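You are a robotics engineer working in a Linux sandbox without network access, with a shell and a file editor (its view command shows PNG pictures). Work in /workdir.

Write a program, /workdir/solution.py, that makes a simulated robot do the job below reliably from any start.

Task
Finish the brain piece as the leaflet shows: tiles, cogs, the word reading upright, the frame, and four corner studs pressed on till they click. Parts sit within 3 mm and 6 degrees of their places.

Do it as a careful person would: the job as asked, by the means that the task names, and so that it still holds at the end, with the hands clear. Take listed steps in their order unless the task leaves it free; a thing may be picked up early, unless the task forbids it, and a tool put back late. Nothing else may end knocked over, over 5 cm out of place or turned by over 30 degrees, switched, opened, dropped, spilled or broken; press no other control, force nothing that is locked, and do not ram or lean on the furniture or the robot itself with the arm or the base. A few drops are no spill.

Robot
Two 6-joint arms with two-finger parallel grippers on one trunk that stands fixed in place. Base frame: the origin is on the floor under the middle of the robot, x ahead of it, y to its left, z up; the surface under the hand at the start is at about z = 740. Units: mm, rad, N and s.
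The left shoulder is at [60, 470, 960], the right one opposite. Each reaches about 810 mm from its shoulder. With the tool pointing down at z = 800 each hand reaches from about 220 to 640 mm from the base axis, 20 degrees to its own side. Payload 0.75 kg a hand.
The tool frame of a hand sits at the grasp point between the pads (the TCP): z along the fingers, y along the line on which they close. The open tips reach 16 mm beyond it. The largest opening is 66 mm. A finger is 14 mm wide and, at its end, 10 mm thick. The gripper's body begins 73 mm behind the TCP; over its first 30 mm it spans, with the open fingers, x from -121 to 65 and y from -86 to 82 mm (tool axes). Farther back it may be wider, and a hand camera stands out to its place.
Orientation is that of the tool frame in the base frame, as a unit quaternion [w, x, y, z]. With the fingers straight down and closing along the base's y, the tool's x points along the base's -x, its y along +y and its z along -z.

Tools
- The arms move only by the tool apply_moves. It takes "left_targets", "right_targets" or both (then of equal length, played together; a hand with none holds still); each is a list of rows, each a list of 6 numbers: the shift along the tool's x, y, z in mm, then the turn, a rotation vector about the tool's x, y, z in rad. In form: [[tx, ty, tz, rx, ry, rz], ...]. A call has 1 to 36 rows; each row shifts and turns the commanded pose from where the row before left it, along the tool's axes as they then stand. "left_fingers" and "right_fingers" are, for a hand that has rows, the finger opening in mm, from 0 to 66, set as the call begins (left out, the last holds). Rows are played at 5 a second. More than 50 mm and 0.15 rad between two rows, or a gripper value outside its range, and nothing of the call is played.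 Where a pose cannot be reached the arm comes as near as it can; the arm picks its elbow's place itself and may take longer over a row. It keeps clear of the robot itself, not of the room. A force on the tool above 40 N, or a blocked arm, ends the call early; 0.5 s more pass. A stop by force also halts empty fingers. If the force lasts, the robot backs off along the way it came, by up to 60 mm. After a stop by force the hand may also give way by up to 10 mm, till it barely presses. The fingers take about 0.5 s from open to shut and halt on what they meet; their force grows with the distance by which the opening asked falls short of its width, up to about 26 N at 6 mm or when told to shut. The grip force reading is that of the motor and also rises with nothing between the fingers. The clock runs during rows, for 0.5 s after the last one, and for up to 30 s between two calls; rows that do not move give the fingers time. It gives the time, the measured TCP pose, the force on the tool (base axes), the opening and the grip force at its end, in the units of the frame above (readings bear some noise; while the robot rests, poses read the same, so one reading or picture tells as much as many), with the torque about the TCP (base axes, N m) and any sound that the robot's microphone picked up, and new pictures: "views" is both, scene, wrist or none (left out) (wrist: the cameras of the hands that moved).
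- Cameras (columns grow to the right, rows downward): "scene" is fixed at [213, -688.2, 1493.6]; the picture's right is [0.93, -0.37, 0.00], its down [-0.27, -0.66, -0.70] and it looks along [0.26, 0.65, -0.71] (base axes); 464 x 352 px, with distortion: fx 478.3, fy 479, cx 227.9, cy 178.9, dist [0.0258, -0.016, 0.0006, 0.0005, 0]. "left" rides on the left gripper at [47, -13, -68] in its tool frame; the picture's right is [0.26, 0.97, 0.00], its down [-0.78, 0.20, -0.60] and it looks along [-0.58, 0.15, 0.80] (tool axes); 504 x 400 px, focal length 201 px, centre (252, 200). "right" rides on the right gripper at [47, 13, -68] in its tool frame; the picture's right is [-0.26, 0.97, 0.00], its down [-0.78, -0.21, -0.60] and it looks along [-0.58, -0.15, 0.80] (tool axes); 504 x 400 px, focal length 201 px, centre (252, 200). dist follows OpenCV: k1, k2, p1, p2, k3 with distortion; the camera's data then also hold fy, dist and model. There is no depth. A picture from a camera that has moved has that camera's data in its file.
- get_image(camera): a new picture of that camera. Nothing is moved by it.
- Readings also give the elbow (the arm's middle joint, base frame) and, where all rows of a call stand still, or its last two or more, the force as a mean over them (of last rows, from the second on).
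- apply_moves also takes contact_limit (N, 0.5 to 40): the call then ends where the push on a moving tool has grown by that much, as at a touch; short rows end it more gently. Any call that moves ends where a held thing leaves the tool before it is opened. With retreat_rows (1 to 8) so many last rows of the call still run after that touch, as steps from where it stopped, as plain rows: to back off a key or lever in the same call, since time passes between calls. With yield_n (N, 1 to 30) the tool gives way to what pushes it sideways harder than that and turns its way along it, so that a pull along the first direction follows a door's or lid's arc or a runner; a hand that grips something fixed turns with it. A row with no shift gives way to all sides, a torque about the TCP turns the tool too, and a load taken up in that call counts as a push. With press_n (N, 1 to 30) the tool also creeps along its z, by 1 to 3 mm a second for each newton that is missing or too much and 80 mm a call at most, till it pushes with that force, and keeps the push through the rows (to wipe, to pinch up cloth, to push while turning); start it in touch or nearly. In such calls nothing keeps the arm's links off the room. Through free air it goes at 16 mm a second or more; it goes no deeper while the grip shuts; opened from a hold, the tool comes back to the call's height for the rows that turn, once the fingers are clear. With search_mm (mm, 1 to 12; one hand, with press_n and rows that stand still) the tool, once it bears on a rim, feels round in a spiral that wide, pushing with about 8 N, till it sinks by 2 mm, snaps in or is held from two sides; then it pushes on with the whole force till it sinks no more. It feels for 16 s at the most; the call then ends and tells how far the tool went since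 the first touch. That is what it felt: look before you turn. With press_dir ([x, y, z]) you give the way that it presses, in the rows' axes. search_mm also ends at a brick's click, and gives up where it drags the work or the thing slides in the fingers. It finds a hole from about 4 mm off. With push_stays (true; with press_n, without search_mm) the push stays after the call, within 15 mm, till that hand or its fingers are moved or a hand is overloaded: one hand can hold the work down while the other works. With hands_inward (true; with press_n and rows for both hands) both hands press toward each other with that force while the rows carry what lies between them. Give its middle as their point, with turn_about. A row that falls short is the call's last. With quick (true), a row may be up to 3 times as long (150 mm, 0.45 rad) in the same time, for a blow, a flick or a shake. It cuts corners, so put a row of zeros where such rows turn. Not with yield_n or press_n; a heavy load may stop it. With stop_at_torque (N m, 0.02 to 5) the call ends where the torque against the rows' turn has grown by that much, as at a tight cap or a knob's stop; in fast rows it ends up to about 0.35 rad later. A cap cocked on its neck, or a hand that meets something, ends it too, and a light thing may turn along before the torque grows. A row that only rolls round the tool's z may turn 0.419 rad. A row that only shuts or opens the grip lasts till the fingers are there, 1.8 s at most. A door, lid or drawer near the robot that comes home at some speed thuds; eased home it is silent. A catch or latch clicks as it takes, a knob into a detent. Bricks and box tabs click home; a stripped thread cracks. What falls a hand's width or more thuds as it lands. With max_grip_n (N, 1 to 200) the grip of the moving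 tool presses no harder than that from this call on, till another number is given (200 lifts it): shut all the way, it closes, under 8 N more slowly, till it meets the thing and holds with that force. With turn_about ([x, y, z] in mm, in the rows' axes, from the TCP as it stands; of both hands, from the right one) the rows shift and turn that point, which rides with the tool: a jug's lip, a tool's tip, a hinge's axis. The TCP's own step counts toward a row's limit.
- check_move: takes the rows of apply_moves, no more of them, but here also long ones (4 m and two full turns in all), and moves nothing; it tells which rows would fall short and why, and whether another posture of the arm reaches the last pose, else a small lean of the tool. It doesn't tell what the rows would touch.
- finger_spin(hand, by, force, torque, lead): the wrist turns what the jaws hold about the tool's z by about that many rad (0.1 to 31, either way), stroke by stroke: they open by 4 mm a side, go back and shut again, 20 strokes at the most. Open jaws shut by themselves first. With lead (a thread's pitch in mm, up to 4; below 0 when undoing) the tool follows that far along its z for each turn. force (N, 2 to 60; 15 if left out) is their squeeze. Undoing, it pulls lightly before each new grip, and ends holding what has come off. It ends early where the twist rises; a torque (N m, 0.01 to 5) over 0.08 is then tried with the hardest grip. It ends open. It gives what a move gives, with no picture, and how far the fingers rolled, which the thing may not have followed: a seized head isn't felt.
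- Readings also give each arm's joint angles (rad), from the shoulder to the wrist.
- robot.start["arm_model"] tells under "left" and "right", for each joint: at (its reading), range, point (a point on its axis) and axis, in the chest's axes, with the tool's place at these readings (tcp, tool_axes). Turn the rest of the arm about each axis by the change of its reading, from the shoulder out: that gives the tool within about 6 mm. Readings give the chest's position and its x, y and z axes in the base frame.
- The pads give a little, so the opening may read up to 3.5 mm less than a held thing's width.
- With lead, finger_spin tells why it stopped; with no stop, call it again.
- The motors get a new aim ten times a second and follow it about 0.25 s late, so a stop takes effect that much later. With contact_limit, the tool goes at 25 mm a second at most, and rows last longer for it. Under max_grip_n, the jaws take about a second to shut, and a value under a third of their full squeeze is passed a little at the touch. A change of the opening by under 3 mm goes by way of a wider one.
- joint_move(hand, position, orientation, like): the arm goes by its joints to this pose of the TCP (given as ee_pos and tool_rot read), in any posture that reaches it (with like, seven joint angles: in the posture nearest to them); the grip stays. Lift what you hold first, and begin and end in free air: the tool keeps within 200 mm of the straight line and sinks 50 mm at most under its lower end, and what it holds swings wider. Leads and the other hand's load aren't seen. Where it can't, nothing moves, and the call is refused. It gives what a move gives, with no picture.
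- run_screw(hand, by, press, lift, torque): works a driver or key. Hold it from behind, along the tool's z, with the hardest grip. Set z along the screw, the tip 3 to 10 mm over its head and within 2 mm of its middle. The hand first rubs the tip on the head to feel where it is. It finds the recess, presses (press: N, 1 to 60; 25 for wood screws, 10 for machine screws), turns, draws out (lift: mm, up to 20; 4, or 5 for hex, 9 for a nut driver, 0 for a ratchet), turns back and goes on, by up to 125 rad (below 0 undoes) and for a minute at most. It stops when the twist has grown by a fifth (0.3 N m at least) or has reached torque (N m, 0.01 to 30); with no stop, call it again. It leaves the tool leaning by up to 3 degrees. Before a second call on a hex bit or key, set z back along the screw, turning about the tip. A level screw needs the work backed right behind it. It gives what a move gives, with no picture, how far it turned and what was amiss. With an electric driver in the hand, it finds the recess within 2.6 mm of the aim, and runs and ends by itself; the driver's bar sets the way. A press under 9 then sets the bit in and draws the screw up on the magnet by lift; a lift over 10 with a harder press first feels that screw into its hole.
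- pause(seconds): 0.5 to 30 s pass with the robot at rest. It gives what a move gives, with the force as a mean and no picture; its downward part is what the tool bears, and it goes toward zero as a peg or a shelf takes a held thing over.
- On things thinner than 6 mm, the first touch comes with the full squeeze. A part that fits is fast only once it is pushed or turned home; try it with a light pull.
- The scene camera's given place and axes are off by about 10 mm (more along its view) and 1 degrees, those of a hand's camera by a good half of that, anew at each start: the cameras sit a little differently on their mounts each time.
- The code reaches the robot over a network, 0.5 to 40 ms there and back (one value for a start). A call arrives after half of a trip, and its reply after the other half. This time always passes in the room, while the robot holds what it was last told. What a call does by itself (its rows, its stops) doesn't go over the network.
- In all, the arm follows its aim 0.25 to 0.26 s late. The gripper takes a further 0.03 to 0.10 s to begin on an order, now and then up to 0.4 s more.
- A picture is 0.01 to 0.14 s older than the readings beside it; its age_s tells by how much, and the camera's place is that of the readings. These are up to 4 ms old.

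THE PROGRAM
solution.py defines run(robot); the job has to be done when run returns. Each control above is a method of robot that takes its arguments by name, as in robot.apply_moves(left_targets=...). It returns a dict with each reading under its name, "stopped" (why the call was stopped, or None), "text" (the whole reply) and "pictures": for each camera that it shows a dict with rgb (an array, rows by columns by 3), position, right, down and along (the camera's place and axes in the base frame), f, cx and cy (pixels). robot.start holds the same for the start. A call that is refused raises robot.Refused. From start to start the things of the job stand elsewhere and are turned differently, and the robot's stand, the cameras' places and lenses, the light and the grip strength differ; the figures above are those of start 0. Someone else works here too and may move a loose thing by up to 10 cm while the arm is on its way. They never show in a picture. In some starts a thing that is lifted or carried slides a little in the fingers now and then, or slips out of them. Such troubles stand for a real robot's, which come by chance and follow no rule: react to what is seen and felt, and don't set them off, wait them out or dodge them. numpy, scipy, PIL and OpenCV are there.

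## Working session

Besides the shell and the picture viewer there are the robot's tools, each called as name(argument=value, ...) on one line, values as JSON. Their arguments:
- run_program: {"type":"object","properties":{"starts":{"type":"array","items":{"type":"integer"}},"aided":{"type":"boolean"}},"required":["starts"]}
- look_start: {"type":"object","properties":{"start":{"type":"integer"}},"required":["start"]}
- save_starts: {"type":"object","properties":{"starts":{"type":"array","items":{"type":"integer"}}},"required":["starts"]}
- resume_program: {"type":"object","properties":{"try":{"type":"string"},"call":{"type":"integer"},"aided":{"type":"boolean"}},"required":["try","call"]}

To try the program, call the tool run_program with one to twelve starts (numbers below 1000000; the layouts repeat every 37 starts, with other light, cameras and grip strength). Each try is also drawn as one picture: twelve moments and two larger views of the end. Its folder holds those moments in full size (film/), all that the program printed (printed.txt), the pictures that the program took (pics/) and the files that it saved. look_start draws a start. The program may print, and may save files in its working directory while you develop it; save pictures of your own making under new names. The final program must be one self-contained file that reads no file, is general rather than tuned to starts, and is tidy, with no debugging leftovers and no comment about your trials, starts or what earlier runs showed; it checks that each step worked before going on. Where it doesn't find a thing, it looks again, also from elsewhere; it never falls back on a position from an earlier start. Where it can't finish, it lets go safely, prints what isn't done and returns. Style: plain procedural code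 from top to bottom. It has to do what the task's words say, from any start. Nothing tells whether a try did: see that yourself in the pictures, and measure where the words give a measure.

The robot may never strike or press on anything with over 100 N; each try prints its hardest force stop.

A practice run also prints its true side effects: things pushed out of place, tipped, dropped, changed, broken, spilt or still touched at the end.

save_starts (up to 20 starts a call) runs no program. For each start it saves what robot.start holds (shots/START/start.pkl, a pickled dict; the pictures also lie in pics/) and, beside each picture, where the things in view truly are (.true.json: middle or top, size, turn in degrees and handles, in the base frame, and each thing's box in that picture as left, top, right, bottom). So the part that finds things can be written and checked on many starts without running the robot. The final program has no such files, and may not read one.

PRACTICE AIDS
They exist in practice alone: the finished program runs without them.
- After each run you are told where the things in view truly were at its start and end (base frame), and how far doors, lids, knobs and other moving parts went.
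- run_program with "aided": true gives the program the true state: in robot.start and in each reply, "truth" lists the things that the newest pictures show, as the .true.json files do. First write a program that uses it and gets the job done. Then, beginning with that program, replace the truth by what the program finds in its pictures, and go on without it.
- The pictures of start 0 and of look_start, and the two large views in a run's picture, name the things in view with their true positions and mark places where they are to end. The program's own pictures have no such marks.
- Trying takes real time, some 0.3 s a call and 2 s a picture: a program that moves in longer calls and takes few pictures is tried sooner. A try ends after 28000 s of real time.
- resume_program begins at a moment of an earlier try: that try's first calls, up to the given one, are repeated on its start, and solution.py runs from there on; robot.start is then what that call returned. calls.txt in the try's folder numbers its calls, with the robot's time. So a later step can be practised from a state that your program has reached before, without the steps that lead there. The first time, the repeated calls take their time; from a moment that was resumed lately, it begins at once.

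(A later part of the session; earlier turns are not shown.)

```bash
cd /workdir && cat src/35_parts.py && cat src/90_main.py && cat dev/pw.py && cat dev/rp2.py
```

```text
# How the leaflet shows each cog turned: the angle of one of its teeth.
TOOTH_AT = {"small cog": 11 * DEG, "large cog": 7 * DEG}
# The steps in their order: the kind of part and its place on the panel.
STEPS = ([(name, level(*POCKETS[name], POCKET_Z, 0)) for name in ("red tile", "teal tile")]
         + [(name, level(*AXLES[name], COLLAR_Z, TOOTH_AT[name])) for name in ("small cog", "large cog")]
         + [("word", level(*SLOT, SLOT_Z, 0))]
         + [("teal bar", level(u, 0, 0, np.pi / 2)) for u in (-POST_AT, POST_AT)]
         + [("red bar", level(0, v, 0, 0)) for v in (-POST_AT, POST_AT)]
         + [("stud", level(*corner, 18, 0)) for corner in CORNERS])


def block_shape(size, tint):
    corners = box_corners((-size[0] / 2, -size[1] / 2, 0), (size[0] / 2, size[1] / 2, size[2]))
    return shape(body_edges(corners, tint, 1.5), [corners])


def cog_shape(teeth, root, tip):
    tooth = np.array([[np.sqrt(root ** 2 - 2.2 ** 2), -2.2, 9], [tip, -1.25, 9], [tip, 1.25, 9],
                      [np.sqrt(root ** 2 - 2.2 ** 2), 2.2, 9]])
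    rim = np.vstack([tooth @ rot_z(angle).T for angle in np.arange(teeth) * 2 * np.pi / teeth])
    samples = outline(rim, ANY) + outline(ring((0, 0), 3.45, 9, 14), DARK)
    return shape(samples, [turned((0, 0), [(tip, 0), (tip, 9)], 16)])


def bar_shape(tint, tab_low, tab_high):
    middle = box_corners((-76, -12, 0), (76, 12, 18))
    tabs = box_corners((-100, -12, tab_low), (100, 12, tab_high))
    samples = [sample for sample in body_edges(middle, tint, 4) if not tab_low <= sample[0][2] <= tab_high]
    samples += [sample for sample in body_edges(tabs, tint, 4) if abs(sample[0][0]) > 76 or sample[0][2] != 9]
    for end in (-POST_AT, POST_AT):
        samples += outline(ring((end, 0), 4.65, tab_high, 16), DARK)
        samples += outline(ring((end, 0), 4.65, tab_low, 16)[::-1], DARK, face=-UP)
    return shape(samples, [middle, tabs])


def stud_shape():
    dome = [(9.4 * np.cos(angle), 8.5 + 7 * np.sin(angle)) for angle in np.linspace(0, 1.45, 6)]
    samples = body_edges(turned((0, 0), [(9.4, 0)] + dome, 24), GOLD, 1.5)
    samples = [sample[:5] + (False,) for sample in samples] + outline(ring((0, 0), 4.3, 0, 16)[::-1], DARK, 2, -UP)
    return shape(samples, [turned((0, 0), [(9.3, 0)] + dome[::2], 12)])


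def mark(drawing, z, face):
    """What is drawn on a face (8 pixels a mm, light is 1) as points with their shades."""
    drawing = cv2.GaussianBlur(drawing, (0, 0), 4)[3::6, 3::6]
    rows, columns = np.indices(drawing.shape).reshape(2, -1) * 0.75
    return {"point": np.c_[columns - columns.mean(), rows.mean() - rows, np.full(rows.shape, z)],
            "shade": drawing.ravel(), "face": face}


def flower_mark(petals, radius):
    drawing = np.zeros((120, 120), np.float32)
    cv2.circle(drawing, (60, 60), 14, 0.6, -1)
    for x, y, _ in ring((60, 60), 4.7 * 8, 0, petals):
        cv2.circle(drawing, (round(x), round(y)), round(radius * 8), 1, -1)
    return mark(drawing, 17.0, UP)


def hole_mark():
    drawing = np.ones((96, 96), np.float32)
    cv2.circle(drawing, (48, 48), 34, 0, -1)
    return mark(drawing, 0.0, -UP)


def word_mark():
    drawing = np.ones((108, 432), np.float32)
    strokes = [(x, -4, x, 4, 2.3) for x in (-20, -12.2, -5.4, -0.4, 15.9)] + [
        (-24.7, 4.7, 9, 4.7, 0.7), (10, 4.7, 23.5, 4.7, 0.5), (-23, -4.4, 6, -4.4, 0.5), (13.5, -4.4, 24.5, -4.4, 0.5),
        (-24.3, 4.5, -24.3, 2.6, 0.8), (-15.6, 4.5, -15.6, 2.6, 0.8), (-12, 0.3, -5, 0.3, 0.8), (4.5, -4, 4.5, 4, 0.8),
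        (5.3, 4, 11, -3.6, 2.2), (11.4, -4, 11.4, 4, 0.8), (17, 0, 22.5, 4.6, 0.8), (18.7, 0.6, 22.8, -3.9, 2.1)]
    for x0, y0, x1, y1, thick in strokes:
        cv2.line(drawing, (round(216 + 8 * x0), round(54 - 8 * y0)), (round(216 + 8 * x1), round(54 - 8 * y1)), 0,
                 round(8 * thick))
    return mark(drawing, 15.0, UP)


def part_kinds():
    """Each kind's shape, size and tint, how many turns about z look alike, how low the fingertips
    may grip, how far it slides into its place, and its mark."""
    kinds = {
        "red tile": (block_shape((17, 17, 17), RED), (17, 17, 17), RED, 4, 9.0, PAPER_Z - POCKET_Z,
                     flower_mark(4, 2.6)),
        "teal tile": (block_shape((17, 17, 17), TEAL), (17, 17, 17), TEAL, 4, 9.0, PAPER_Z - POCKET_Z,
                      flower_mark(8, 1.4)),
        "small cog": (cog_shape(9, 12.6, 16.1), (32, 32, 9), LIGHT, 9, 1.8, 13.0, None),
        "large cog": (cog_shape(14, 20.6, 24.1), (48, 48, 9), GOLD, 14, 1.8, 13.0, None),
        "word": (block_shape((60, 16, 15), ANY), (60, 16, 15), LIGHT, 1, 9.0, -SLOT_Z, word_mark()),
        "teal bar": (bar_shape(TEAL, 0, 9), (200, 24, 18), TEAL, 2, 7.0, POST_Z, None),
        "red bar": (bar_shape(RED, 9, 18), (200, 24, 18), RED, 2, 7.0, 18.0, None),
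        "stud": (stud_shape(), (19, 19, 15.5), GOLD, ROUND, 4.5, POST_Z - 18, hole_mark())}
    return {name: dict(model, name=name, size=np.array(size, float), colour=colour, turns=turns, round=turns > 4,
                       grip=grip, entry=entry, mark=drawn)
            for name, (model, size, colour, turns, grip, entry, drawn) in kinds.items()}


# ---------------------------------------------------------------- the job

MOST_ROUNDS = 28


def first_look(job):
    """Calibrates both arms and maps the table; False if the panel or the furniture isn't found."""
    views = {}
    for hand in HANDS:
        move(job, hand, [mirrored(hand, *REST)])
        reset_aim(job, hand)
    for hand in HANDS:
        views[hand] = survey(job, hand)
        job[hand]["lens"] = views[hand][0]
        if not measure_fingers(job, hand, views[hand]):
            return False
        learn_arm(job, hand, [views[hand][i] for i in (2, 3, 1, 4, 5, 0)])
    for hand in HANDS:
        if "panel" in job:
            learn_arm(job, hand, panel_views(job, hand))
        note("KEYS", hand, len(job[hand]["keys"]))  #DBG
        if len(job[hand]["keys"]) < 3:
            return False
        balance_colours(job, hand, views[hand])
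    keep("survey0.pkl", [{k: v for k, v in view.items() if k != "rgb"} for view in views["left"] + views["right"]])  #DBG
    found = find_furniture(job, views["left"] + views["right"])
    detect(job, views["left"] + views["right"])
    note("SURVEY", found, job["panel"][:2, 3], yaw_of(job["panel"]) / DEG, [(t["kind"]["name"], "%.2f" % t["score"], *t["pose"][:2, 3].astype(int).tolist()) for t in job["loose"]])  #DBG
    return found


def look_again(job):
    """Finds the panel and the loose parts anew."""
    for hand in HANDS:
        park(job, hand)
    job["surveys"] += 1
    views = survey(job, "left") + survey(job, "right")
    keep("survey%d.pkl" % job["surveys"], [{k: v for k, v in view.items() if k != "rgb"} for view in views])  #DBG
    for pair in (views[2:4], views[9:11], views[5:7], views[12:14]):
        if find_panel(job, pair) is not None:
            break
    detect(job, views)
    note("SURVEY", job["panel"][:2, 3], yaw_of(job["panel"]) / DEG, [(t["kind"]["name"], "%.2f" % t["score"], *t["pose"][:2, 3].astype(int).tolist()) for t in job["loose"]])  #DBG


def take_from_list(job, name, goal):
    """The spotted part of this kind that lies nearest to the goal, or None."""
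    alike = [thing for thing in job["loose"] if thing["kind"]["name"] == name]
    nearest = min(alike, key=lambda thing: np.linalg.norm(thing["pose"][:2, 3] - goal[:2, 3]), default=None)
    job["loose"] = [thing for thing in job["loose"] if thing is not nearest]
    return nearest


def make_room(job):
    """Moves aside those studs that would be hard to get at once the frame stands."""
    frame = [{"kind": job["kinds"][name], "pose": job["panel"] @ place} for name, place in STEPS if "bar" in name]
    for thing in [thing for thing in job["loose"] if thing["kind"]["name"] == "stud"]:
        later = plan_move(dict(job, placed=job["placed"] + frame), thing, STEPS[-1][1])
        near = np.abs(carry(inverse(job["panel"]), thing["pose"][:3, 3])).max() < 170
        if near and (not later or later["rough"]) and inspect(job, thing):
            plan = plan_move(job, thing, None)
            note("  MAKE ROOM", bool(plan))  #DBG
            hold = plan and pick(job, thing, plan)
            if hold:
                thing.update(set_down(job, hold, plan["put"]))


def do_step(job, name, place):
    """Fetches a part of this kind and seats it in its place; False if that fails again and again."""
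    thing = None
    job.update(setbacks=0, missed=[], clicked=False)
    for _ in range(MOST_ROUNDS):
        thing = thing or take_from_list(job, name, job["panel"] @ place)
        if not thing:
            look_again(job)
            continue
        spotted = dict(thing)
        plan = (thing.pop("measured", False) or inspect(job, thing)) and plan_move(job, thing, place)
        if plan: note("  plan", plan["hand"], "final", plan["final"], "gap", plan["gap"], "rough", plan["rough"], "tip %.0f" % (tilt_of(plan["place"]) / DEG), "lean %.0f %.0f" % (180 - tilt_of(thing["pose"] @ plan["grasp"]) / DEG, 180 - tilt_of(plan["put"]) / DEG), "reach %.0f %.0f" % (wrist_reach(plan["hand"], thing["pose"] @ plan["grasp"]), wrist_reach(plan["hand"], plan["put"])), plan["put"][:3, 3])  #DBG
        if plan is None: note("  NO PLAN"); keep("noplan%d.pkl" % CALLS[0], ({k: v for k, v in job.items() if k not in ("robot", "reply")}, thing, place))  #DBG
        hold, seated = plan and pick(job, thing, plan), False
        if not plan:
            job["missed"].append(spotted)
            thing, job["loose"] = None, []
        elif hold and not plan["final"]:
            thing = hand_over(job, hold, plan) if "onward" in plan else set_down(job, hold, plan["put"])
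            continue
        elif hold and insert(job, hold, plan["place"], plan["put"] @ hold["pose"]):
            thing = {"kind": hold["kind"], "pose": held_pose(job, hold)}
            if "bar" in name or "cog" in name:
                bear(job, hold["hand"], np.zeros(6))
            let_go(job, hold["hand"], plan["width"] + (14 if name == "stud" else 5))
            seated = check_seat(job, thing, place)
        elif hold:
            thing = put_aside(job, hold)
            if hold["panel"] is None:
                thing, job["loose"] = None, []
        if job["clicked"] if name == "stud" else seated:
            job["placed"].append({"kind": job["kinds"][name], "pose": job["panel"] @ place})
            return True
        job["setbacks"] += 1
        note("  SETBACK", job["setbacks"])  #DBG
    return False


def run(robot):
    robot = Logged(robot)  #DBG
    job = start_job(robot)
    ready = False
    while not ready and job["surveys"] < 4:
        ready = first_look(job)
        job["surveys"] += not ready
    if ready:
        for name, place in STEPS:
            note("STEP", len(job["placed"]), name); checkpoint(job, len(job["placed"]))  #DBG
            if not do_step(job, name, place):
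                break
            if name == "word":
                make_room(job)
        for hand in HANDS:
            park(job, hand)
        for hand in HANDS:
            move(job, hand, [read_pose(robot.start, hand)])
    for name, _ in STEPS[len(job["placed"]):]:
        print("Not done:", name)
    note("END", len(job["placed"]), *(np.round(job[hand]["band"] * 1e3).tolist() for hand in HANDS), [job[hand]["drag"] for hand in HANDS])  #DBG
import sys, glob, pickle, time; sys.path.insert(0,'dev')
from core import *
from endcheck import load
np.set_printoptions(suppress=True,precision=1,linewidth=200)
K=part_kinds(); PS=panel_shape()
def joined(items):
    out={k:[] for k in EDGE_FIELDS}; sol=[]
    for fr,m in items:
        out['point'].append(carry(fr,m['point']))
        for k in('along','face','other'): out[k].append(m[k]@fr[:3,:3].T)
        for k in('tint','sharp'): out[k].append(m[k])
        sol+=[moved_solid(fr,p) for p in m['solids']]
    return dict({k:np.concatenate(v) for k,v in out.items()},solids=sol)
WH=[joined([(np.eye(4),PS)]+[(pl,K[n]) for n,pl in STEPS[:i]]) for i in range(14)]
R=[]
for d in sorted(sum([glob.glob('runs/%s_start*'%a) for a in sys.argv[2:]],[])):
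    for s in load(d+'/snaps.pkl'):
        if s['tag']!='panel': continue
        v=s['view']; h=v['hand']; job={x:{'errors':s['errors'][x]} for x in HANDS}; v['rgb']=developed({'softness':s['softness'],'balance':s['balance']},v['raw'])
        oth=[(p,K[n]) for p,n in s['others']]; start=s['panel']
        n=sum(np.linalg.norm((inverse(start)@p)[:3,3]-pl[:3,3])<1 for (p,_),(_,pl) in zip(oth,STEPS))
        held=oth[n:]
        if not held: continue
        to=frame_shift_matrix(inverse(view_tool(job,v))@start); st=to.T@held_to([2.0,2.0,1.2]+[0.4*DEG]*3)@to
        sb=[sight_of(job,v,oth)]; b=fit_shape(PS,start,sb,start,st,(7,5,4,3,2,2)); t=time.time()
        w=fit_shape(WH[n],start,[sight_of(job,v,held)],start,st,(7,5,4,3,2,2)); t=time.time()-t
        r=fit_shape(PS,w['pose'],sb,w['pose'],st*4,(3,2,2))
        at=lambda f: carry(f@STEPS[n][1],[[88,0,0],[-88,0,0]] if 'bar' in STEPS[n][0] else [[0,0,0]])
        dist=lambda f,g: np.linalg.norm((at(f)-at(g))[:,:2],axis=1).max()
        R.append((d[5:],s['call'],n,b['match'],b['count'],w['match'],w['count'],r['match'],dist(b['pose'],w['pose']),dist(b['pose'],r['pose']),dist(s['items'][0][0],r['pose']),dist(start,r['pose']),t))
pickle.dump(R,open(sys.argv[1],'wb'))
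import sys; sys.path.insert(0,'dev')
from replay import *
job,P=pickle.load(open('dev/j1030.pkl','rb')); K=job['kinds']
def joined(items):
    out={k:[] for k in EDGE_FIELDS}; sol=[]
    for fr,m in items:
        out['point'].append(carry(fr,m['point']))
        for k in('along','face','other'): out[k].append(m[k]@fr[:3,:3].T)
        for k in('tint','sharp'): out[k].append(m[k])
        sol+=[moved_solid(fr,p) for p in m['solids']]
    return dict({k:np.concatenate(v) for k,v in out.items()},solids=sol)
W=joined([(np.eye(4),job['panel shape'])]+[(pl,K[n]) for n,pl in STEPS[:8]])
job['placed']=[{'kind':K[n],'pose':job['panel']@pl} for n,pl in STEPS[:7]]
show=lambda p: 'None' if p is None else '%s %.1f'%(p[:3,3],yaw_of(p)/DEG)
print('check views',show(find_panel(job,[view_of(job,P[n]) for n in(425,426)])))
job['placed'].append({'kind':K['red bar'],'pose':job['panel']@STEPS[7][1]})
prior=job['panel']; T=[]
for n in (442,454,474,557,1203):
    v=view_of(job,P[n],23.); tool=view_tool(job,v); tip=carry(tool,TIP)
    s=[sight_of(job,v,(),1.0)]
    f=max((locate(K['red bar'],[level(tip[0]+off,tip[1],tip[2]-7,a*DEG)@pose(rot_y(b*DEG)) for a in range(-7,6,2) for b in(-2,0,2)],shift_grid(6,1.5,(-4,0,4)),s,held_to([10,10,3,3*DEG,3*DEG,5*DEG]),6) for off in(44,52)),key=lambda f:f['match'])
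    hold={'hand':'right','kind':K['red bar'],'pose':inverse(tool)@f['pose']}
    shift_panel(job,prior)
    s=[sight_of(job,v,built(job)[1:]+[(f['pose'],K['red bar'])])]; to=frame_shift_matrix(inverse(tool)@prior); st=to.T@held_to([2.0,2.0,1.2]+[0.4*DEG]*3)@to
    b=fit_shape(job['panel shape'],prior,s,prior,st,(7,5,4,3,2,2))
    got=measure_panel(job,[v],hold)
    s2=[sight_of(job,v,[(f['pose'],K['red bar'])])]
    w=fit_shape(W,prior,s2,prior,st,(7,5,4,3,2,2)); w2=locate(W,[prior@level(0,0,0,t*DEG) for t in np.arange(-9,10,1.5)],shift_grid(24,1.5),s2,st)
    print(n,'bar %.2f'%f['match'],show(f['pose']),'| bare %.2f n %d'%(b['match'],b['count']),show(b['pose']),'->',show(got),'| whole %.2f n %d'%(w['match'],w['count']),show(w['pose']),'| wide %.2f'%w2['match'],show(w2['pose']),'bar off',(inverse(w2['pose']@STEPS[8][1])@f['pose'])[:3,3])
    im=cv2.resize(v['raw'][...,::-1],None,fx=1.25,fy=1.25)
    for m,fr,ss,col in((W,w2['pose'],s2,(0,255,0)),(job['panel shape'],b['pose'],s,(255,0,255))):
        for p in visible_edges(v,m,inverse(ss[0][1])@fr,ss[0][2],1)['pixel']: cv2.circle(im,tuple(np.round(p*1.25).astype(int)),1,col,-1)
    T.append(im)
cv2.imwrite('dev/a.png',np.hstack([T[0],T[3]]))
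```

```bash
cd /workdir && cat src/20_arm.py && cat src/30_shapes.py
```

```text
# ---------------------------------------------------------------- the arms

UPPER_ARM = np.array([60.0, 0.0, 300.0])
FOREARM = 300.0
HAND_LENGTH = 199.7
WRIST_TO_TOOL = np.array([[0, 0, 1], [0, 1, 0], [-1, 0, 0.0]])
EASY_REACH, MOST_REACH = 565.0, 604.0
MOUNT = {"left": twist([47.5, -12.6, -68.0, -0.5443, -0.4190, 1.2650]),
         "right": twist([47.5, 12.6, -68.3, -0.4482, -0.5835, 1.7594])}
# How far an aim must lie below or above a joint's angle before friction lets the joint move.
DEAD_BAND = np.array([[-2, -50, -16, -2, -3, -3], [2, -6, -1, 2, 3, 3]]) * 1e-3
STIFFNESS = np.array([200, 150, 200, 40, 100, 30])
# Spread of an arm's errors: joint zeros, camera mount, shoulder pose, sag, link lengths.
ARM_SPREAD = np.r_[np.array([1, 1, 1.5, 3, 3, 3]) * DEG, [6, 6, 8], [0.6 * DEG] * 3,
                   [3, 3, 3], [0.25 * DEG] * 3, [0.4 * DEG] * 4, [0.7] * 2]


def shoulder(hand):
    return np.array([60.0, 470.0 * SIDE[hand], 960.0])


def azimuth(hand, place):
    away = place - shoulder(hand)
    return np.arctan2(away[1], away[0])


def forward(hand, joints, longer=(0, 0)):
    upper = rot_z(joints[0]) @ rot_y(joints[1])
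    fore = upper @ rot_y(joints[2])
    wrist = fore @ rot_x(joints[3]) @ rot_y(joints[4]) @ rot_x(joints[5])
    place = (shoulder(hand) + upper @ (UPPER_ARM + longer[0] * UP) + fore[:, 0] * (FOREARM + longer[1])
             + wrist[:, 0] * HAND_LENGTH)
    return pose(wrist @ WRIST_TO_TOOL, place)


def wrist_of(hand, tools):
    return tools[..., :3, 3] - HAND_LENGTH * tools[..., :3, 2] - shoulder(hand)


def wrist_reach(hand, tools):
    return np.linalg.norm(wrist_of(hand, tools), axis=-1)


def backward(hand, tools):
    """The joint angles of a tool pose, or of an array of them."""
    wrist, far, upper = wrist_of(hand, tools), wrist_reach(hand, tools), np.linalg.norm(UPPER_ARM)
    crank = np.arctan2(UPPER_ARM[0], UPPER_ARM[2])
    at_shoulder = np.arccos(np.clip((upper ** 2 + far ** 2 - FOREARM ** 2) / (2 * upper * far), -1, 1))
    at_elbow = np.arccos(np.clip((upper ** 2 + FOREARM ** 2 - far ** 2) / (2 * upper * FOREARM), -1, 1))
    swing = np.arctan2(wrist[..., 1], wrist[..., 0])
    lift = np.pi / 2 - np.arcsin(wrist[..., 2] / far) - at_shoulder - crank
    bend = np.pi / 2 - at_elbow + crank
    undo_forearm = Rotation.from_euler("zy", -np.stack([swing, lift + bend], -1).reshape(-1, 2)).as_matrix()
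    rest = undo_forearm.reshape(tools[..., :3, :3].shape) @ tools[..., :3, :3] @ WRIST_TO_TOOL.T
    return np.stack([swing, lift, bend, np.arctan2(rest[..., 1, 0], -rest[..., 2, 0]),
                     np.arccos(np.clip(rest[..., 0, 0], -1, 1)), np.arctan2(rest[..., 0, 1], rest[..., 0, 2])], -1)


def true_tool(hand, joints, errors):
    """Where the tool truly is at these joint readings."""
    pitch = joints[1] + joints[2]
    hand_lever = np.cos(pitch) * np.cos(joints[4]) - np.sin(pitch) * np.sin(joints[4]) * np.cos(joints[3])
    load = [0.7 * np.sin(joints[1] + 0.2) + 0.5 * np.cos(pitch), np.cos(pitch) + 0.3 * hand_lever,
            -np.cos(pitch) * np.sin(joints[4]) * np.sin(joints[3]), hand_lever]
    tool = forward(hand, joints + errors[:6] + np.r_[0, errors[18:22] * load, 0], errors[22:24])
    base = pose(place=shoulder(hand))
    return base @ twist(errors[12:18]) @ inverse(base) @ tool


def camera_mount(hand, errors):
    return MOUNT[hand] @ twist(errors[6:12])


def joints_for(job, hand, tool):
    """The joint readings at which the tool truly has this pose."""
    aim = tool
    for _ in range(4):
        joints = backward(hand, aim)
        aim = forward(hand, joints) @ inverse(true_tool(hand, joints, job[hand]["errors"])) @ tool
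    return backward(hand, aim)


def tool_now(job, hand):
    return true_tool(hand, job[hand]["joints"], job[hand]["errors"])


def read_pose(reply, hand):
    w, x, y, z = reply[hand + "_tool_rot"]
    rot = Rotation.from_quat([x, y, z, w]).as_matrix()
    return pose(rot, reply[hand + "_ee_pos"])


def take_readings(job, reply):
    for hand in HANDS:
        job[hand]["joints"] = backward(hand, read_pose(reply, hand))
        job[hand]["width"] = reply[hand + "_width"]
    job["reply"] = reply
    heard = str(reply.get("heard"))
    if "snap" in heard or "pop" in heard:
        job["clicked"] = heard.rfind("snap") > heard.rfind("pop")
    if reply.get("heard"): note("HEARD", reply["heard"])  #DBG


def reset_aim(job, hand):
    """Gives the arm an aim that is known exactly, a little above where it stands."""
    robot, here = job["robot"], read_pose(job["reply"], hand)
    x, y, z, w = Rotation.from_matrix(here[:3, :3]).as_quat().tolist()
    for offset in ((0, 0, 12), (0, 15 * SIDE[hand], 15), (15, 30 * SIDE[hand], 30)):
        aim = shift(*offset) @ here
        try:
            reply = robot.joint_move(hand=hand, position=aim[:3, 3].tolist(), orientation=[w, x, y, z],
                                     like=job["reply"][hand + "_joint angles"])
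        except robot.Refused as refusal:  #DBG
            note("REFUSED", refusal); continue  #DBG
        except robot.Refused:
            continue
        take_readings(job, reply)
        job[hand].update(aim=aim, astray=False)
        break


def send(job, hand, aims, opening=None, look=False, **options):
    """Plays a list of aims as rows; a look returns the hand camera's view at their end."""
    arm, rows = job[hand], [] if aims else [[0.0] * 6] * 2
    for target in aims:
        step = untwist(inverse(arm["aim"]) @ target)
        pieces = int(max(np.linalg.norm(step[:3]) / 48, np.linalg.norm(step[3:]) / 0.145)) + 1
        for left in range(pieces, 0, -1):
            row = untwist(inverse(arm["aim"]) @ target) / left
            rows.append([float(value) for value in row])
            arm["aim"] = arm["aim"] @ twist(row)
    if opening is not None:
        options[hand + "_fingers"] = float(np.clip(opening, 0, 66))
    for first in range(0, len(rows), 36):
        last = first + 36 >= len(rows)
        reply = job["robot"].apply_moves(**{hand + "_targets": rows[first:first + 36]}, **options,
                                         views="wrist" if look and last else "none")
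        take_readings(job, reply)
        arm["astray"] |= "out of reach" in reply["text"]
        if "out of reach" in reply["text"]: note("SHORT", reply["text"].split("out of reach")[1].split("\n")[0][35:150])  #DBG
        if reply["stopped"]:
            note("STOPPED", reply["stopped"])  #DBG
            print("The", hand, "arm was stopped:", reply["stopped"])
            arm["aim"] = read_pose(reply, hand)
            if "measured one" not in reply["text"]:
                reset_aim(job, hand)
            break
    if look:
        if hand not in reply["pictures"]:
            reply = job["robot"].get_image(camera=hand)
        return make_view(job, hand, reply["pictures"][hand])


def follow(job, hand, path, rest=2, **options):
    """Moves through joint readings, aiming past each by the dead band of the way that the joint turns."""
    arm = job[hand]
    band, before, aims = arm["band"], arm["joints"], []
    way = np.zeros(6)
    for joints in path:
        way = np.where(abs(joints - before) > 3e-4, np.sign(joints - before), way)
        offset = band.mean(0) + way * (band[1] - band[0]) / 2
        aims.append(forward(hand, joints + offset))
        before = joints
    view = send(job, hand, aims + aims[-1:] * rest, **options)
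    short = path[-1] - arm["joints"]
    arm["astray"] |= abs(short[:2]).max() > 0.025 or abs(short).max() > 0.06
    if arm["astray"]: note("ASTRAY", hand, short * 1e3)  #DBG
    if not (job["reply"]["stopped"] or arm["astray"]):
        band += 0.3 * short * [1 - 0.7 * (way > 0), 1 - 0.7 * (way < 0)]
    return view


def glide(hand, start, end, stride=35.0):
    """Tool poses along a straight line, turning the way round that the wrist allows."""
    headings = [wrap(heading_of(tool) - azimuth(hand, tool[:3, 3])) + azimuth(hand, tool[:3, 3])
                for tool in (start, end)]
    first, last = (rot_z(-heading) @ tool[:3, :3] for heading, tool in zip(headings, (start, end)))
    tip = Rotation.from_matrix(first.T @ last).as_rotvec()
    turn = np.hypot(headings[1] - headings[0], np.linalg.norm(tip))
    count = int(max(np.linalg.norm(end[:3, 3] - start[:3, 3]) / stride, turn / 0.125)) + 1
    tools, most = [], max(wrist_reach(hand, start), wrist_reach(hand, end), EASY_REACH)
    for part in np.arange(1, count + 1) / count:
        rot = rot_z(headings[0] + part * (headings[1] - headings[0])) @ first @ cv2.Rodrigues(part * tip)[0]
        tool = pose(rot, start[:3, 3] + part * (end[:3, 3] - start[:3, 3]))
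        excess = wrist_reach(hand, tool) - most
        if excess > 0 and part < 1:
            tool[:2, 3] -= excess * unit(wrist_of(hand, tool)[:2])
        tools.append(tool)
    return tools


def move(job, hand, tools, stride=35.0, **options):
    """Moves the tool in straight lines through true poses, slowing down at each."""
    path, start = [job[hand]["joints"]], tool_now(job, hand)
    for tool in tools:
        path += [joints_for(job, hand, step) for step in glide(hand, start, tool, stride)]
        if abs(path[-1] - path[-2]).max() > 0.012:
            path[-1:] = [path[-2] + part * (path[-1] - path[-2]) for part in (0.6, 0.9, 1)]
        start = tool
    return follow(job, hand, path[1:], **options)


# ---------------------------------------------------------------- fine motion

# Fine motion uses the joints with little play: swing, shoulder, wrist pitch and the hand's own turn.
STEERED = [0, 1, 4, 5]
PLAY = np.array([2.5, 0, 0, 0, 5, 5]) * 1e-3
LEAST_REVERSAL = np.array([0.4, 0, 0, 0, 3, 1.5]) * 1e-3
TOUCH, LIGHT_PUSH = 2.0, 3.0


def joint_slopes(job, hand, point):
    """How a point of the tool shifts, and how the tool turns, as each joint turns."""
    tool, *others = (forward(hand, job[hand]["joints"] + step) for step in np.vstack([np.zeros(6), 1e-5 * np.eye(6)]))
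    return np.array([np.r_[carry(other, point) - carry(tool, point), untwist(other @ inverse(tool))[3:]]
                     for other in others]).T / 1e-5


def joint_torques(job, hand):
    """What each motor bears beyond the arm's own weight, in N m."""
    slopes, reply = joint_slopes(job, hand, -HAND_LENGTH * UP), job["reply"]
    return -np.r_[slopes[:3, :3].T @ reply[hand + "_force"] / 1000, slopes[3:, 3:].T @ reply[hand + "_moment"]]


def torques_for(job, hand, point, force):
    """The torques with which a point of the tool presses straight down."""
    return -force * joint_slopes(job, hand, point)[2] / 1000 + np.eye(6)[1] * job[hand]["drag"]


def push_of(job, hand):
    """How hard the tool presses down, in N beyond the shoulder's friction."""
    return (joint_torques(job, hand)[1] - job[hand]["drag"]) / -joint_slopes(job, hand, np.zeros(3))[2, 1] * 1000


def turn_joints(job, hand, steps, **options):
    """Aims at each of these offsets from the joints' present aims."""
    aim = backward(hand, job[hand]["aim"])
    return send(job, hand, [forward(hand, aim + step) for step in steps], **options)


def bear(job, hand, torques, parts=(1,)):
    """Changes the aim so that the arm's middle joints bear these torques."""
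    step = (torques - joint_torques(job, hand)) / STIFFNESS * [0, 1, 1, 1, 1, 0]
    turn_joints(job, hand, [part * step for part in parts])


def fine_step(job, hand, point, offset, yaw):
    """The change of aim that shifts a point of the tool and turns it about the vertical."""
    step = -0.5 * joint_torques(job, hand) / STIFFNESS
    step[STEERED] = np.linalg.solve(joint_slopes(job, hand, point)[[0, 1, 2, 5]][:, STEERED], np.r_[offset, yaw])
    return step


def remaining(job, hand, carried, goal):
    """The shift and the turn about the vertical that would take a frame on the tool to its goal."""
    now = tool_now(job, hand) @ carried
    return goal[:3, 3] - now[:3, 3], untwist(goal @ inverse(now))[5]


def lower(job, hand, carried, goal, stride, free=0.0, slant=np.zeros(2)):
    """Lowers a frame that rides with the tool to a goal in short steps; returns the height that is left.

    It is steered onto a line through the goal while it is higher than free, and stops where it touches.
    """
    arm, way, heights = job[hand], np.array([0, 1, 0, 0, -1, 0]), [np.inf] * 4
    for _ in range(30):
        miss, yaw = remaining(job, hand, carried, goal)
        height, aside, push = -miss[2], miss[:2] - slant * miss[2], push_of(job, hand)
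        note("    lower %.1f push %.1f" % (height, push), rot_z(-arm["joints"][0])[:2, :2] @ aside, "%.2f" % (yaw / DEG), joint_torques(job, hand), "tilt %.1f" % (tilt_of(inverse(goal) @ tool_now(job, hand) @ carried) / DEG))  #DBG
        if height < 0.7 or push > TOUCH + 2 * (height > free + 6) or np.linalg.norm(aside) > 15:
            break
        heights.append(height)
        if heights[-5] - height < 1.2:
            note("  STALLED")  #DBG
            arm["astray"] = True
            break
        if height > free + 4:
            arm["drag"] += 0.15 * np.clip(joint_torques(job, hand)[1] - arm["drag"], -0.4, 0.8)
        down, gain = min(stride, height + 0.3, max((height - free) / 2.5, 2.2)), 0.6 * (height > free + 0.3)
        step = fine_step(job, hand, carried[:3, 3], np.r_[gain * aside - slant * down, -down], gain * yaw)
        step[(step * way < 0) & (abs(step) < LEAST_REVERSAL)] = 0
        before, way = way, np.where(step == 0, way, np.sign(step))
        turn_joints(job, hand, [step + (way - before) * PLAY / 2])
    return height


def feel(job, hand, carried, goal, aside, swing):
    """Rubs a frame lightly to and fro over its goal, while it drifts to a line that lies aside of it."""
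    miss, yaw = remaining(job, hand, carried, goal)
    point, across = carried[:3, 3], rot_z(job[hand]["joints"][0])[:, 1]
    drift = fine_step(job, hand, point, (miss + aside * across) * [1, 1, 0], yaw)
    drift[1] = (torques_for(job, hand, point, LIGHT_PUSH) - joint_torques(job, hand))[1] / STIFFNESS[1]
    note("    feel %.1f %.3f" % (aside, swing), drift * 1e3)  #DBG
    beats = np.arange(1, 13)
    steps = np.outer(beats / 12, drift)
    steps[:, 4] += swing * np.sin(beats * np.pi / 2)
    steps[:, 5] += swing * np.sin(beats * np.pi / 3) * 0.7
    turn_joints(job, hand, steps)
# ---------------------------------------------------------------- shapes

TABLE_Z, BOARD_Z, PANEL_Z = 740.0, 746.0, 756.0
PAPER_Z, POCKET_Z, SLOT_Z, COLLAR_Z, POST_Z, POST_AT = 4.5, -3.1, -5.3, 5.0, 25.2, 88.0
POCKETS = {"red tile": (40.4, -24.0), "teal tile": (37.3, 42.2)}
AXLES = {"small cog": (-55.0, -4.0), "large cog": (-47.0, -47.0)}
SLOT = (22.0, -58.0)
CORNERS = [(u * POST_AT, v * POST_AT) for u in (-1, 1) for v in (-1, 1)]
ROUND = 24
EDGE_FIELDS = ("point", "along", "face", "other", "tint", "sharp")
# What an edge looks like from its inside: any change, lighter, darker or of a colour.
ANY, LIGHT, DARK, RED, TEAL, GOLD, GRAY = range(7)


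def box_corners(low, high):
    return np.array([[x, y, z] for x in (low[0], high[0]) for y in (low[1], high[1]) for z in (low[2], high[2])],
                    float)


def ring(centre, radius, z, count, start=0.0):
    angles = start + np.arange(count) * 2 * np.pi / count
    return np.c_[centre[0] + radius * np.cos(angles), centre[1] + radius * np.sin(angles), np.full(count, float(z))]


def rectangle(centre, half_u, half_v, z):
    return np.array([[centre[0] + u * half_u, centre[1] + v * half_v, z]
                     for u, v in ((-1, -1), (1, -1), (1, 1), (-1, 1))], float)


def turned(centre, profile, count=24):
    """The corners of a body of revolution with the given (radius, z) rings."""
    return np.vstack([ring(centre, radius, z, count) for radius, z in profile])


def solid(corners):
    """A convex body as the planes that bound it."""
    return np.unique(np.round(ConvexHull(corners).equations, 4), axis=0)


def moved_solid(frame, planes):
    normals = planes[:, :3] @ frame[:3, :3].T
    return np.c_[normals, planes[:, 3] - normals @ frame[:3, 3]]


def edge(start, end, face, other, tint, spacing):
    """Samples of the edge between two faces; the first face lies on its left."""
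    length = np.linalg.norm(end - start)
    count = max(1, int(round(length / spacing)) - 1)
    points = start + (np.arange(1, count + 1) / (count + 1))[:, None] * (end - start)
    sharp = not 0.7 < face @ other < 0.9999
    return [(point, (end - start) / length, face, other, tint, sharp) for point in points]


def outline(corners, tint, spacing=2.0, face=UP):
    """Samples of a flat outline, listed anticlockwise."""
    return [sample for start, end in zip(corners, np.roll(corners, -1, 0))
            for sample in edge(start, end, face, face, tint, spacing)]


def body_edges(corners, tint, spacing=2.0):
    """Samples of all edges of a convex body."""
    hull, samples = ConvexHull(corners), []
    for index, (triangle, neighbours) in enumerate(zip(hull.simplices, hull.neighbors)):
        for apex, neighbour in enumerate(neighbours):
            face, other = hull.equations[index, :3], hull.equations[neighbour, :3]
            if neighbour > index and face @ other < 0.9999:
                start, end = corners[np.delete(triangle, apex)]
                if np.cross(end - start, corners[triangle[apex]] - start) @ face < 0:
                    start, end = end, start
                samples += edge(start, end, face, other, tint, spacing)
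    return samples


def shape(samples, bodies):
    out = {name: np.array(column) for name, column in zip(EDGE_FIELDS, zip(*samples))}
    out["solids"] = [solid(corners) for corners in bodies]
    out["corners"] = np.vstack(bodies)
    return out


def panel_shape():
    plate = box_corners((-100, -100, -8.6), (100, 100, 0))
    paper = box_corners((-39.3, -40.8, 0), (62.85, 64.8, PAPER_Z))
    samples = [sample[:5] + (False,) for sample in body_edges(plate, DARK, 5)]
    samples += outline(rectangle((11.77, 12.0), 51.08, 52.77, PAPER_Z), LIGHT, 3)
    samples += outline(rectangle(SLOT, 30.8, 8.85, 0), DARK, 4)
    bodies = [plate, paper]
    for centre in POCKETS.values():
        samples += outline(rectangle(centre, 9.3, 9.3, PAPER_Z), DARK, 3)
    for centre in AXLES.values():
        samples += outline(ring(centre, 6.9, COLLAR_Z, 18), GOLD)
        bodies.append(turned(centre, [(3, 0), (3, 17)], 8))
    for centre in CORNERS:
        post = turned(centre, [(3.9, 0), (3.9, POST_Z)], 20)
        samples += [sample for sample in body_edges(post, ANY) if sample[0][2] > 2]
        bodies.append(turned(centre, [(3.8, 0), (3.8, POST_Z)], 10))
    return shape(samples, bodies)


def finger_corners(width, side):
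    """A finger's tapering end and its root, in the tool frame."""
    end = [[8.55, 0, 16.5], [-1.6, 0, 16], [-27, 6.4, -60], [22, 6.4, -60], [24, 35.5, -60], [-27, 35.5, -60]]
    root = box_corners((-27, 10, -70), (24, 60, -21))
    return [(np.array(corners) + [0, width / 2, 0]) * [1, side, 1] for corners in (end, root)]


def finger_solids(width):
    return [solid(corners) for side in (-1, 1) for corners in finger_corners(width, side)]


def finger_shape(width):
    """The outline of both fingers as their camera sees it."""
    line = np.array([[14.75, 14.47, -15], [8.55, 0.15, 16.5], [-1.58, -0.1, 15.97], [-20.24, 4.74, -40]])
    samples = []
    for side in (-1, 1):
        corners = ((line + [0, width / 2, 0]) * [1, side, 1])[::side]
        face = unit(np.array([0.6, 0, -0.8]))
        for start, end in zip(corners, corners[1:]):
            samples += edge(start, end, face, face, DARK, np.linalg.norm(end - start) / 12)
    return dict(shape(samples, [box_corners((0, 0, 0), (1, 1, 1))]), solids=[])
```

```bash
cd /workdir && cat src/40_fit.py && cat src/55_survey.py; ls runs/039_start1024; cat runs/039_start1024/printed.txt | tail -20
```

```text
# ---------------------------------------------------------------- fitting shapes to pictures

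def developed(arm, raw):
    """A camera's picture with its softness and its colour cast taken out."""
    rgb = raw.astype(np.float32)
    return np.maximum(rgb + arm["softness"] * (rgb - cv2.GaussianBlur(rgb, (0, 0), 1.5)), 0) * arm["balance"]


def make_view(job, hand, picture):
    """A picture with the joint readings that belong to it."""
    arm = job[hand]
    axes = Rotation.from_matrix(np.array([picture[name] for name in ("right", "down", "along")]).T).as_matrix()
    tool = pose(axes @ MOUNT[hand][:3, :3].T, forward(hand, arm["joints"])[:3, 3])
    arm["joints"] = backward(hand, tool)
    return {"hand": hand, "joints": arm["joints"], "width": arm["width"], "raw": picture["rgb"],
            "rgb": developed(arm, picture["rgb"]), "correction": np.eye(4),
            "f": picture["f"], "centre": np.array([picture["cx"], picture["cy"]]) - 0.5}


def view_tool(job, view):
    return view["correction"] @ true_tool(view["hand"], view["joints"], job[view["hand"]]["errors"])


def view_camera(job, view):
    return view_tool(job, view) @ camera_mount(view["hand"], job[view["hand"]]["errors"])


def project(view, points):
    return view["f"] * points[..., :2] / np.maximum(points[..., 2:], 1e-3) + view["centre"]


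def in_picture(view, points, margin=3):
    pixels, size = project(view, points), np.array(view["rgb"].shape[1::-1])
    return (points[..., 2] > 10) & np.all((pixels > margin) & (pixels < size - 1 - margin), axis=-1)


def hidden(eye, points, solids, margin=0.0):
    """Which points lie behind any of the solids, each grown by the margin."""
    out = np.zeros(len(points), bool)
    for planes in solids:
        at_eye = planes[:, :3] @ eye + planes[:, 3] - margin
        at_point = points @ planes[:, :3].T + planes[:, 3] - margin
        crossing = at_eye / (at_eye - at_point + 1e-12)
        enters = np.where((at_eye > 0) & (at_point <= 0), crossing, 0).max(1)
        leaves = np.where((at_eye <= 0) & (at_point > 0), crossing, 1).min(1)
        out |= (enters < leaves) & ~((at_eye > 0) & (at_point > 0)).any(1)
    return out


def ramp(value, low, high):
    return np.clip((value - low) / (high - low), 0, 1)


def likeness(rgb, tint):
    """How well colours match a tint, from 0 to 1."""
    red, green, blue = np.moveaxis(rgb + 6, -1, 0)
    if tint == RED:
        return ramp(1 - np.maximum(green, blue) / red, 0.30, 0.45)
    if tint == TEAL:
        return ramp(1 - red / np.minimum(green, blue), 0.10, 0.28)
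    if tint == GOLD:
        return ramp(1 - blue / green, 0.38, 0.55) * ramp(green / red, 0.52, 0.66)
    return ramp(blue / red, 0.68, 0.85)


def visible_edges(view, model, frame, blocks, margin):
    """The samples of a shape that a camera sees; frame and blocks are given in the camera's frame."""
    eye = inverse(frame)[:3, 3]
    toward = eye - model["point"]
    front, behind = ((toward * model[name]).sum(1) > 0 for name in ("face", "other"))
    crease = front & behind & (model["face"] != model["other"]).any(1)
    index = np.flatnonzero((front != behind) | (front & behind & model["sharp"]))
    index = index[in_picture(view, carry(frame, model["point"][index]))]
    index = index[~hidden(eye, model["point"][index], model["solids"], -0.2)]
    points = carry(frame, model["point"][index])
    keep = ~hidden(np.zeros(3), points, blocks, margin)
    index, points = index[keep], points[keep]
    along = np.where(front[index, None], 1, -1) * model["along"][index] @ frame[:3, :3].T
    pixels = project(view, points)
    tangent = unit(project(view, points + 0.05 * along) - pixels)
    return {"index": index, "point": points, "pixel": pixels, "tangent": tangent,
            "normal": np.c_[-tangent[:, 1], tangent[:, 0]],
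            "tint": np.where(crease[index], ANY, model["tint"][index])}


def edge_strength(view, edges, reach):
    """The evidence for each edge sample at half-pixel steps along its outward normal."""
    steps = np.arange(-reach - 2, reach + 2.01, 0.5)
    colours = 0
    for aside in (-0.8, 0.8):
        at = (edges["pixel"] + aside * edges["tangent"])[:, None] + steps[:, None] * edges["normal"][:, None]
        colours = colours + 0.5 * cv2.remap(view["rgb"], at.astype(np.float32), None, cv2.INTER_CUBIC,
                                            borderMode=cv2.BORDER_REPLICATE)
    change = colours[:, 5:-3] - colours[:, 3:-5]
    slope = np.linalg.norm(change, axis=2) / np.sqrt(3)
    inner, outer = np.maximum(colours[:, 1:-7], 0), np.maximum(colours[:, 7:-1], 0)
    belief = np.ones_like(slope)
    for tint in np.unique(edges["tint"]):
        rows = edges["tint"] == tint
        if tint in (LIGHT, DARK):
            belief[rows] = change[rows].sum(2) * (1 if tint == DARK else -1) > 0
        elif tint != ANY:
            belief[rows] = 0.04 + np.maximum(likeness(inner[rows], tint) - likeness(outer[rows], tint), 0)
    return steps[4:-4], slope, belief * slope / (slope + 4 + 0.06 * np.maximum(colours[:, 4:-4].mean(2), 0))


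def find_edges(view, edges, reach):
    """For each sample, how far along its normal the edge lies, and how sure that is."""
    steps, slope, belief = edge_strength(view, edges, reach)
    peak = np.zeros(slope.shape, bool)
    peak[:, 1:-1] = (slope[:, 1:-1] >= slope[:, :-2]) & (slope[:, 1:-1] > slope[:, 2:])
    score = peak * belief
    best = np.clip(np.argmax(score * np.exp(-0.8 * (steps / reach) ** 2), 1), 1, len(steps) - 2)
    rows = np.arange(len(best))
    low, top, high = slope[rows, best - 1], slope[rows, best], slope[rows, best + 1]
    offset = steps[best] + 0.25 * np.clip((low - high) / (low - 2 * top + high - 1e-6), -1, 1)
    return offset, score[rows, best] * (top > 2.5)


def overall_match(matches, along):
    """The samples' mean match, lowered where the edges of one direction are missing."""
    weights = (along @ ring((0, 0), 1, 0, 12)[:, :2].T) ** 2
    weakest = ((matches @ weights + 3 * matches.mean()) / (weights.sum(0) + 3)).min()
    return float(min(matches.mean(), weakest + 0.15))


def fit_shape(model, frame, sights, expected, stiffness, reaches):
    """Moves a shape till its edges lie on those of the pictures.

    Each sight is a view, its camera's pose, the solids in the way and their margin. The stiffness
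    (an inverse covariance, in the shape's axes) holds the shape to its expected pose.
    """
    result = {"pose": frame, "information": np.zeros((6, 6)), "match": 0.0, "count": 0}
    for reach in reaches:
        found = []
        for view, camera, blocks, margin in sights:
            edges = visible_edges(view, model, inverse(camera) @ frame, blocks, margin)
            if len(edges["index"]):
                offset, sure = find_edges(view, edges, reach)
                found.append((view, inverse(camera), edges["index"], edges["normal"],
                              edges["pixel"] + offset[:, None] * edges["normal"], sure))
        if not found:
            return dict(result, match=0.0, count=0)
        sure = np.concatenate([item[5] for item in found])
        for _ in range(3):
            slopes, misses = [], []
            for view, to_camera, index, normal, target, _ in found:
                in_camera, local = to_camera @ frame, model["point"][index]
                points = carry(in_camera, local)
                misses.append(((target - project(view, points)) * normal).sum(1))
                pull = np.c_[normal, -(normal * points[:, :2]).sum(1) / points[:, 2]] * view["f"] / points[:, 2:]
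                pull = pull @ in_camera[:3, :3]
                slopes.append(np.c_[pull, np.cross(local, pull)])
            slopes, misses = np.vstack(slopes), np.concatenate(misses)
            weight = sure / (1 + (misses / (0.22 * reach)) ** 2) / (0.2 * reach) ** 2
            weight *= min(1, 80 / len(sure))
            information = slopes.T @ (weight[:, None] * slopes)
            pulled = slopes.T @ (weight * misses) + stiffness @ untwist(inverse(frame) @ expected)
            frame = frame @ twist(np.linalg.solve(information + stiffness, pulled))
        along = model["along"][np.concatenate([item[2] for item in found])] @ frame[:2, :3].T
        result = {"pose": frame, "information": information, "count": len(sure),
                  "match": overall_match(np.minimum(sure / 0.4, 1) * np.exp(-0.5 * (misses / 0.7) ** 2), along)}
    return result


def held_to(spread):
    return np.diag(1 / np.array(spread, float) ** 2)


def sight_of(job, view, others=(), margin=1.0):
    """A view as fit_shape takes it, with the fingers and other (pose, shape) things in the way."""
    camera = view_camera(job, view)
    to_camera = inverse(camera_mount(view["hand"], job[view["hand"]]["errors"]))
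    blocks = [moved_solid(to_camera, planes) for planes in finger_solids(view["width"])]
    for frame, model in others:
        blocks += [moved_solid(inverse(camera) @ frame, planes) for planes in model["solids"]]
    return view, camera, blocks, margin


def edge_votes(model, frame, shifts, sight, gradients):
    """How well a shape's outline lies on a picture's edges after each of many shifts."""
    view, camera, blocks, margin = sight
    edges = visible_edges(view, model, inverse(camera) @ frame, blocks, margin)
    if not len(edges["index"]):
        return np.zeros(len(shifts)), 0
    at = project(view, edges["point"] + (shifts @ camera[:3, :3])[:, None]).astype(np.float32)
    across = sum(cv2.remap(gradient, at, None, cv2.INTER_LINEAR) * edges["normal"][:, axis, None]
                 for axis, gradient in enumerate(gradients))
    slope = np.linalg.norm(across, axis=2)
    return (slope / (slope + 12)).sum(1), len(edges["index"])


def locate(model, frames, shifts, sights, stiffness, tries=3):
    """The best fit of a shape, begun from the likeliest of many turns and shifts."""
    smooth = [cv2.GaussianBlur(sight[0]["rgb"], (0, 0), 1.0) for sight in sights]
    gradients = [[cv2.Sobel(picture, -1, *axis, scale=1 / 8) for axis in ((1, 0), (0, 1))] for picture in smooth]
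    starts = []
    for frame in frames:
        votes, counts = zip(*(edge_votes(model, frame, shifts, *pair) for pair in zip(sights, gradients)))
        votes = sum(votes) / (sum(counts) + 5)
        starts.append((votes.max(), shift(*shifts[np.argmax(votes)]) @ frame))
    fits = [fit_shape(model, frame, sights, frame, stiffness, (4, 3, 3, 2, 2))
            for _, frame in sorted(starts, key=lambda start: -start[0])[:tries]]
    return max(fits, key=lambda fit: fit["match"])


def shift_grid(reach, step, heights=(0,)):
    steps = np.arange(-reach, reach + 0.01, step)
    return np.array([(x, y, z) for x in steps for y in steps for z in heights], float)


def mark_match(kind, frame, sights):
    """How well a part's mark shows where this pose puts it, or None if no view faces it."""
    scores = []
    for view, camera, blocks, margin in sights:
        in_camera = inverse(camera) @ frame
        points = carry(in_camera, kind["mark"]["point"])
        shown = in_picture(view, points) & ~hidden(np.zeros(3), points, blocks, margin)
        if -unit(points.mean(0)) @ in_camera[:3, :3] @ kind["mark"]["face"] > 0.22 and shown.mean() > 0.7:
            at = project(view, points[None, shown]).astype(np.float32)
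            shades = cv2.remap(view["rgb"], at, None, cv2.INTER_LINEAR)[0].mean(1)
            shades, wanted = (values - values.mean()
                              for values in (shades / shades.mean(), kind["mark"]["shade"][shown]))
            scores.append(shades @ unit(wanted) / np.sqrt(shades @ shades + 0.01 * len(shades)))
    return max(scores, default=None)


def is_printed(kind):
    return bool(kind["mark"]) and not kind["round"]


def print_match(kind, frame, sights):
    """How well a block's letters or flower show in a pose; fair for other parts, and where no view faces them."""
    score = mark_match(kind, frame, sights) if is_printed(kind) else None
    return 0.5 if score is None else score


def worth(kind, fit, sights):
    """A fit's match, checked by what is printed on the part, since printed lines can pass for edges."""
    return fit["match"] + 0.6 * (print_match(kind, fit["pose"], sights) - 0.5)


def by_print(kind, fit, starts, sights, stiffness):
    """Mends a fit that has taken printed lines for edges, from the start that shows the print best."""
    score = print_match(kind, fit["pose"], sights)
    if score >= 0.5:
        return fit
    open_sights = [(view, camera, [], margin) for view, camera, _, margin in sights]
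    start = max(starts, key=lambda frame: mark_match(kind, frame, open_sights) or 0)
    other = fit_shape(kind, start, sights, start, stiffness, (4, 3, 3, 2, 2))
    note("  LETTERS %.2f -> %.2f, match %.2f -> %.2f" % (score, mark_match(kind, other["pose"], sights) or 0, fit["match"], other["match"]), (inverse(fit["pose"]) @ other["pose"])[:3, 3])  #DBG
    clearer = (mark_match(kind, other["pose"], sights) or 0) > max(score + 0.15, 0.4)
    return other if clearer or worth(kind, other, sights) > worth(kind, fit, sights) + 0.4 else fit


# ---------------------------------------------------------------- the first look round

# Poses of the left hand as x, y, z, heading and lean (degrees); the right hand mirrors them.
REST = (310, 400, 980, 0, 0)
SURVEY = [(310, 330, 950, 10, -8), (330, 170, 950, -35, -5), (400, 30, 940, -75, 8), (400, 70, 900, -5, 5),
          (470, 60, 950, -5, 22), (520, 230, 960, -25, 14), (480, 400, 950, 25, 8)]


def mirrored(hand, x, y, z, heading, lean):
    return pose(tool_rot(heading * SIDE[hand] * DEG, lean * DEG), (x, y * SIDE[hand], z))


def start_job(robot):
    job = {"robot": robot, "panel shape": panel_shape(), "kinds": part_kinds(),
           "placed": [], "loose": [], "missed": [], "clicked": False, "surveys": 0, "setbacks": 0,
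           "chance": np.random.default_rng(0)}
    for hand in HANDS:
        job[hand] = {"errors": np.zeros(len(ARM_SPREAD)), "aim": read_pose(robot.start, hand), "drag": 2.7,
                     "astray": False, "parked": True, "softness": 0.0,
                     "band": DEAD_BAND.copy(), "balance": np.ones(3, np.float32), "keys": []}
    take_readings(job, robot.start)
    return job


def learn_arm(job, hand, views):
    """Calibrates an arm on those of its views that show the panel."""
    for view in views:
        if "panel" not in job:
            score, start = spot_panel(job, view, np.arange(0, 360, 7.5) * DEG)
        elif len(job[hand]["keys"]) < 3:
            score, start = spot_panel(job, view, yaw_of(job["panel"]) + np.arange(-9, 10, 3) * DEG)
        else:
            score, start = 1.0, job["panel"]
        fit = track_panel(job, view, start, 15, (10, 8, 6, 4, 3, 2, 2))
        if score > 0.45 and fit["match"] > 0.7 and fit["count"] > 150:
            job.setdefault("panel", start)
            add_key(job, view, fit)
            calibrate(job)


def panel_views(job, hand):
    """Views of the panel from three sides, as far as the arm reaches."""
    middle, views = job["panel"][:3, 3], []
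    for turn in (-40, 0, 40):
        rots = [tool_rot(azimuth(hand, middle) + turn * DEG, lean * DEG) for lean in range(5, 36, 5)]
        tools = np.array([pose(rot, middle - 170 * rot[:, 2]) for rot in rots])
        for tool in tools[within_limits(hand, tools, EASY_REACH)][:1]:
            views.append(move(job, hand, [tool], rest=3, look=True))
    move(job, hand, [mirrored(hand, *REST)])
    return views


def survey(job, hand):
    """Views of one half of the table; each new survey takes them from somewhat different places."""
    other = np.array([0, 0, 0, 0, 0]) if job["surveys"] == 0 else np.array([-12, 0, -8, 0, 2]) + np.array(
        [15, 25, 8, 14, 0]) * np.cos(job["surveys"] * np.array([1.1, 2.3, 0.7, 2.9, 0]))
    views = [move(job, hand, [mirrored(hand, *(station + other))], rest=3, opening=66, look=True) for station in SURVEY]
    move(job, hand, [mirrored(hand, *REST)])
    return views
calls.txt
film
film.png
pics
printed.txt
solution.py
Not done: small cog
Not done: large cog
Not done: word
Not done: teal bar
Not done: teal bar
Not done: red bar
Not done: red bar
Not done: stud
Not done: stud
Not done: stud
Not done: stud
```

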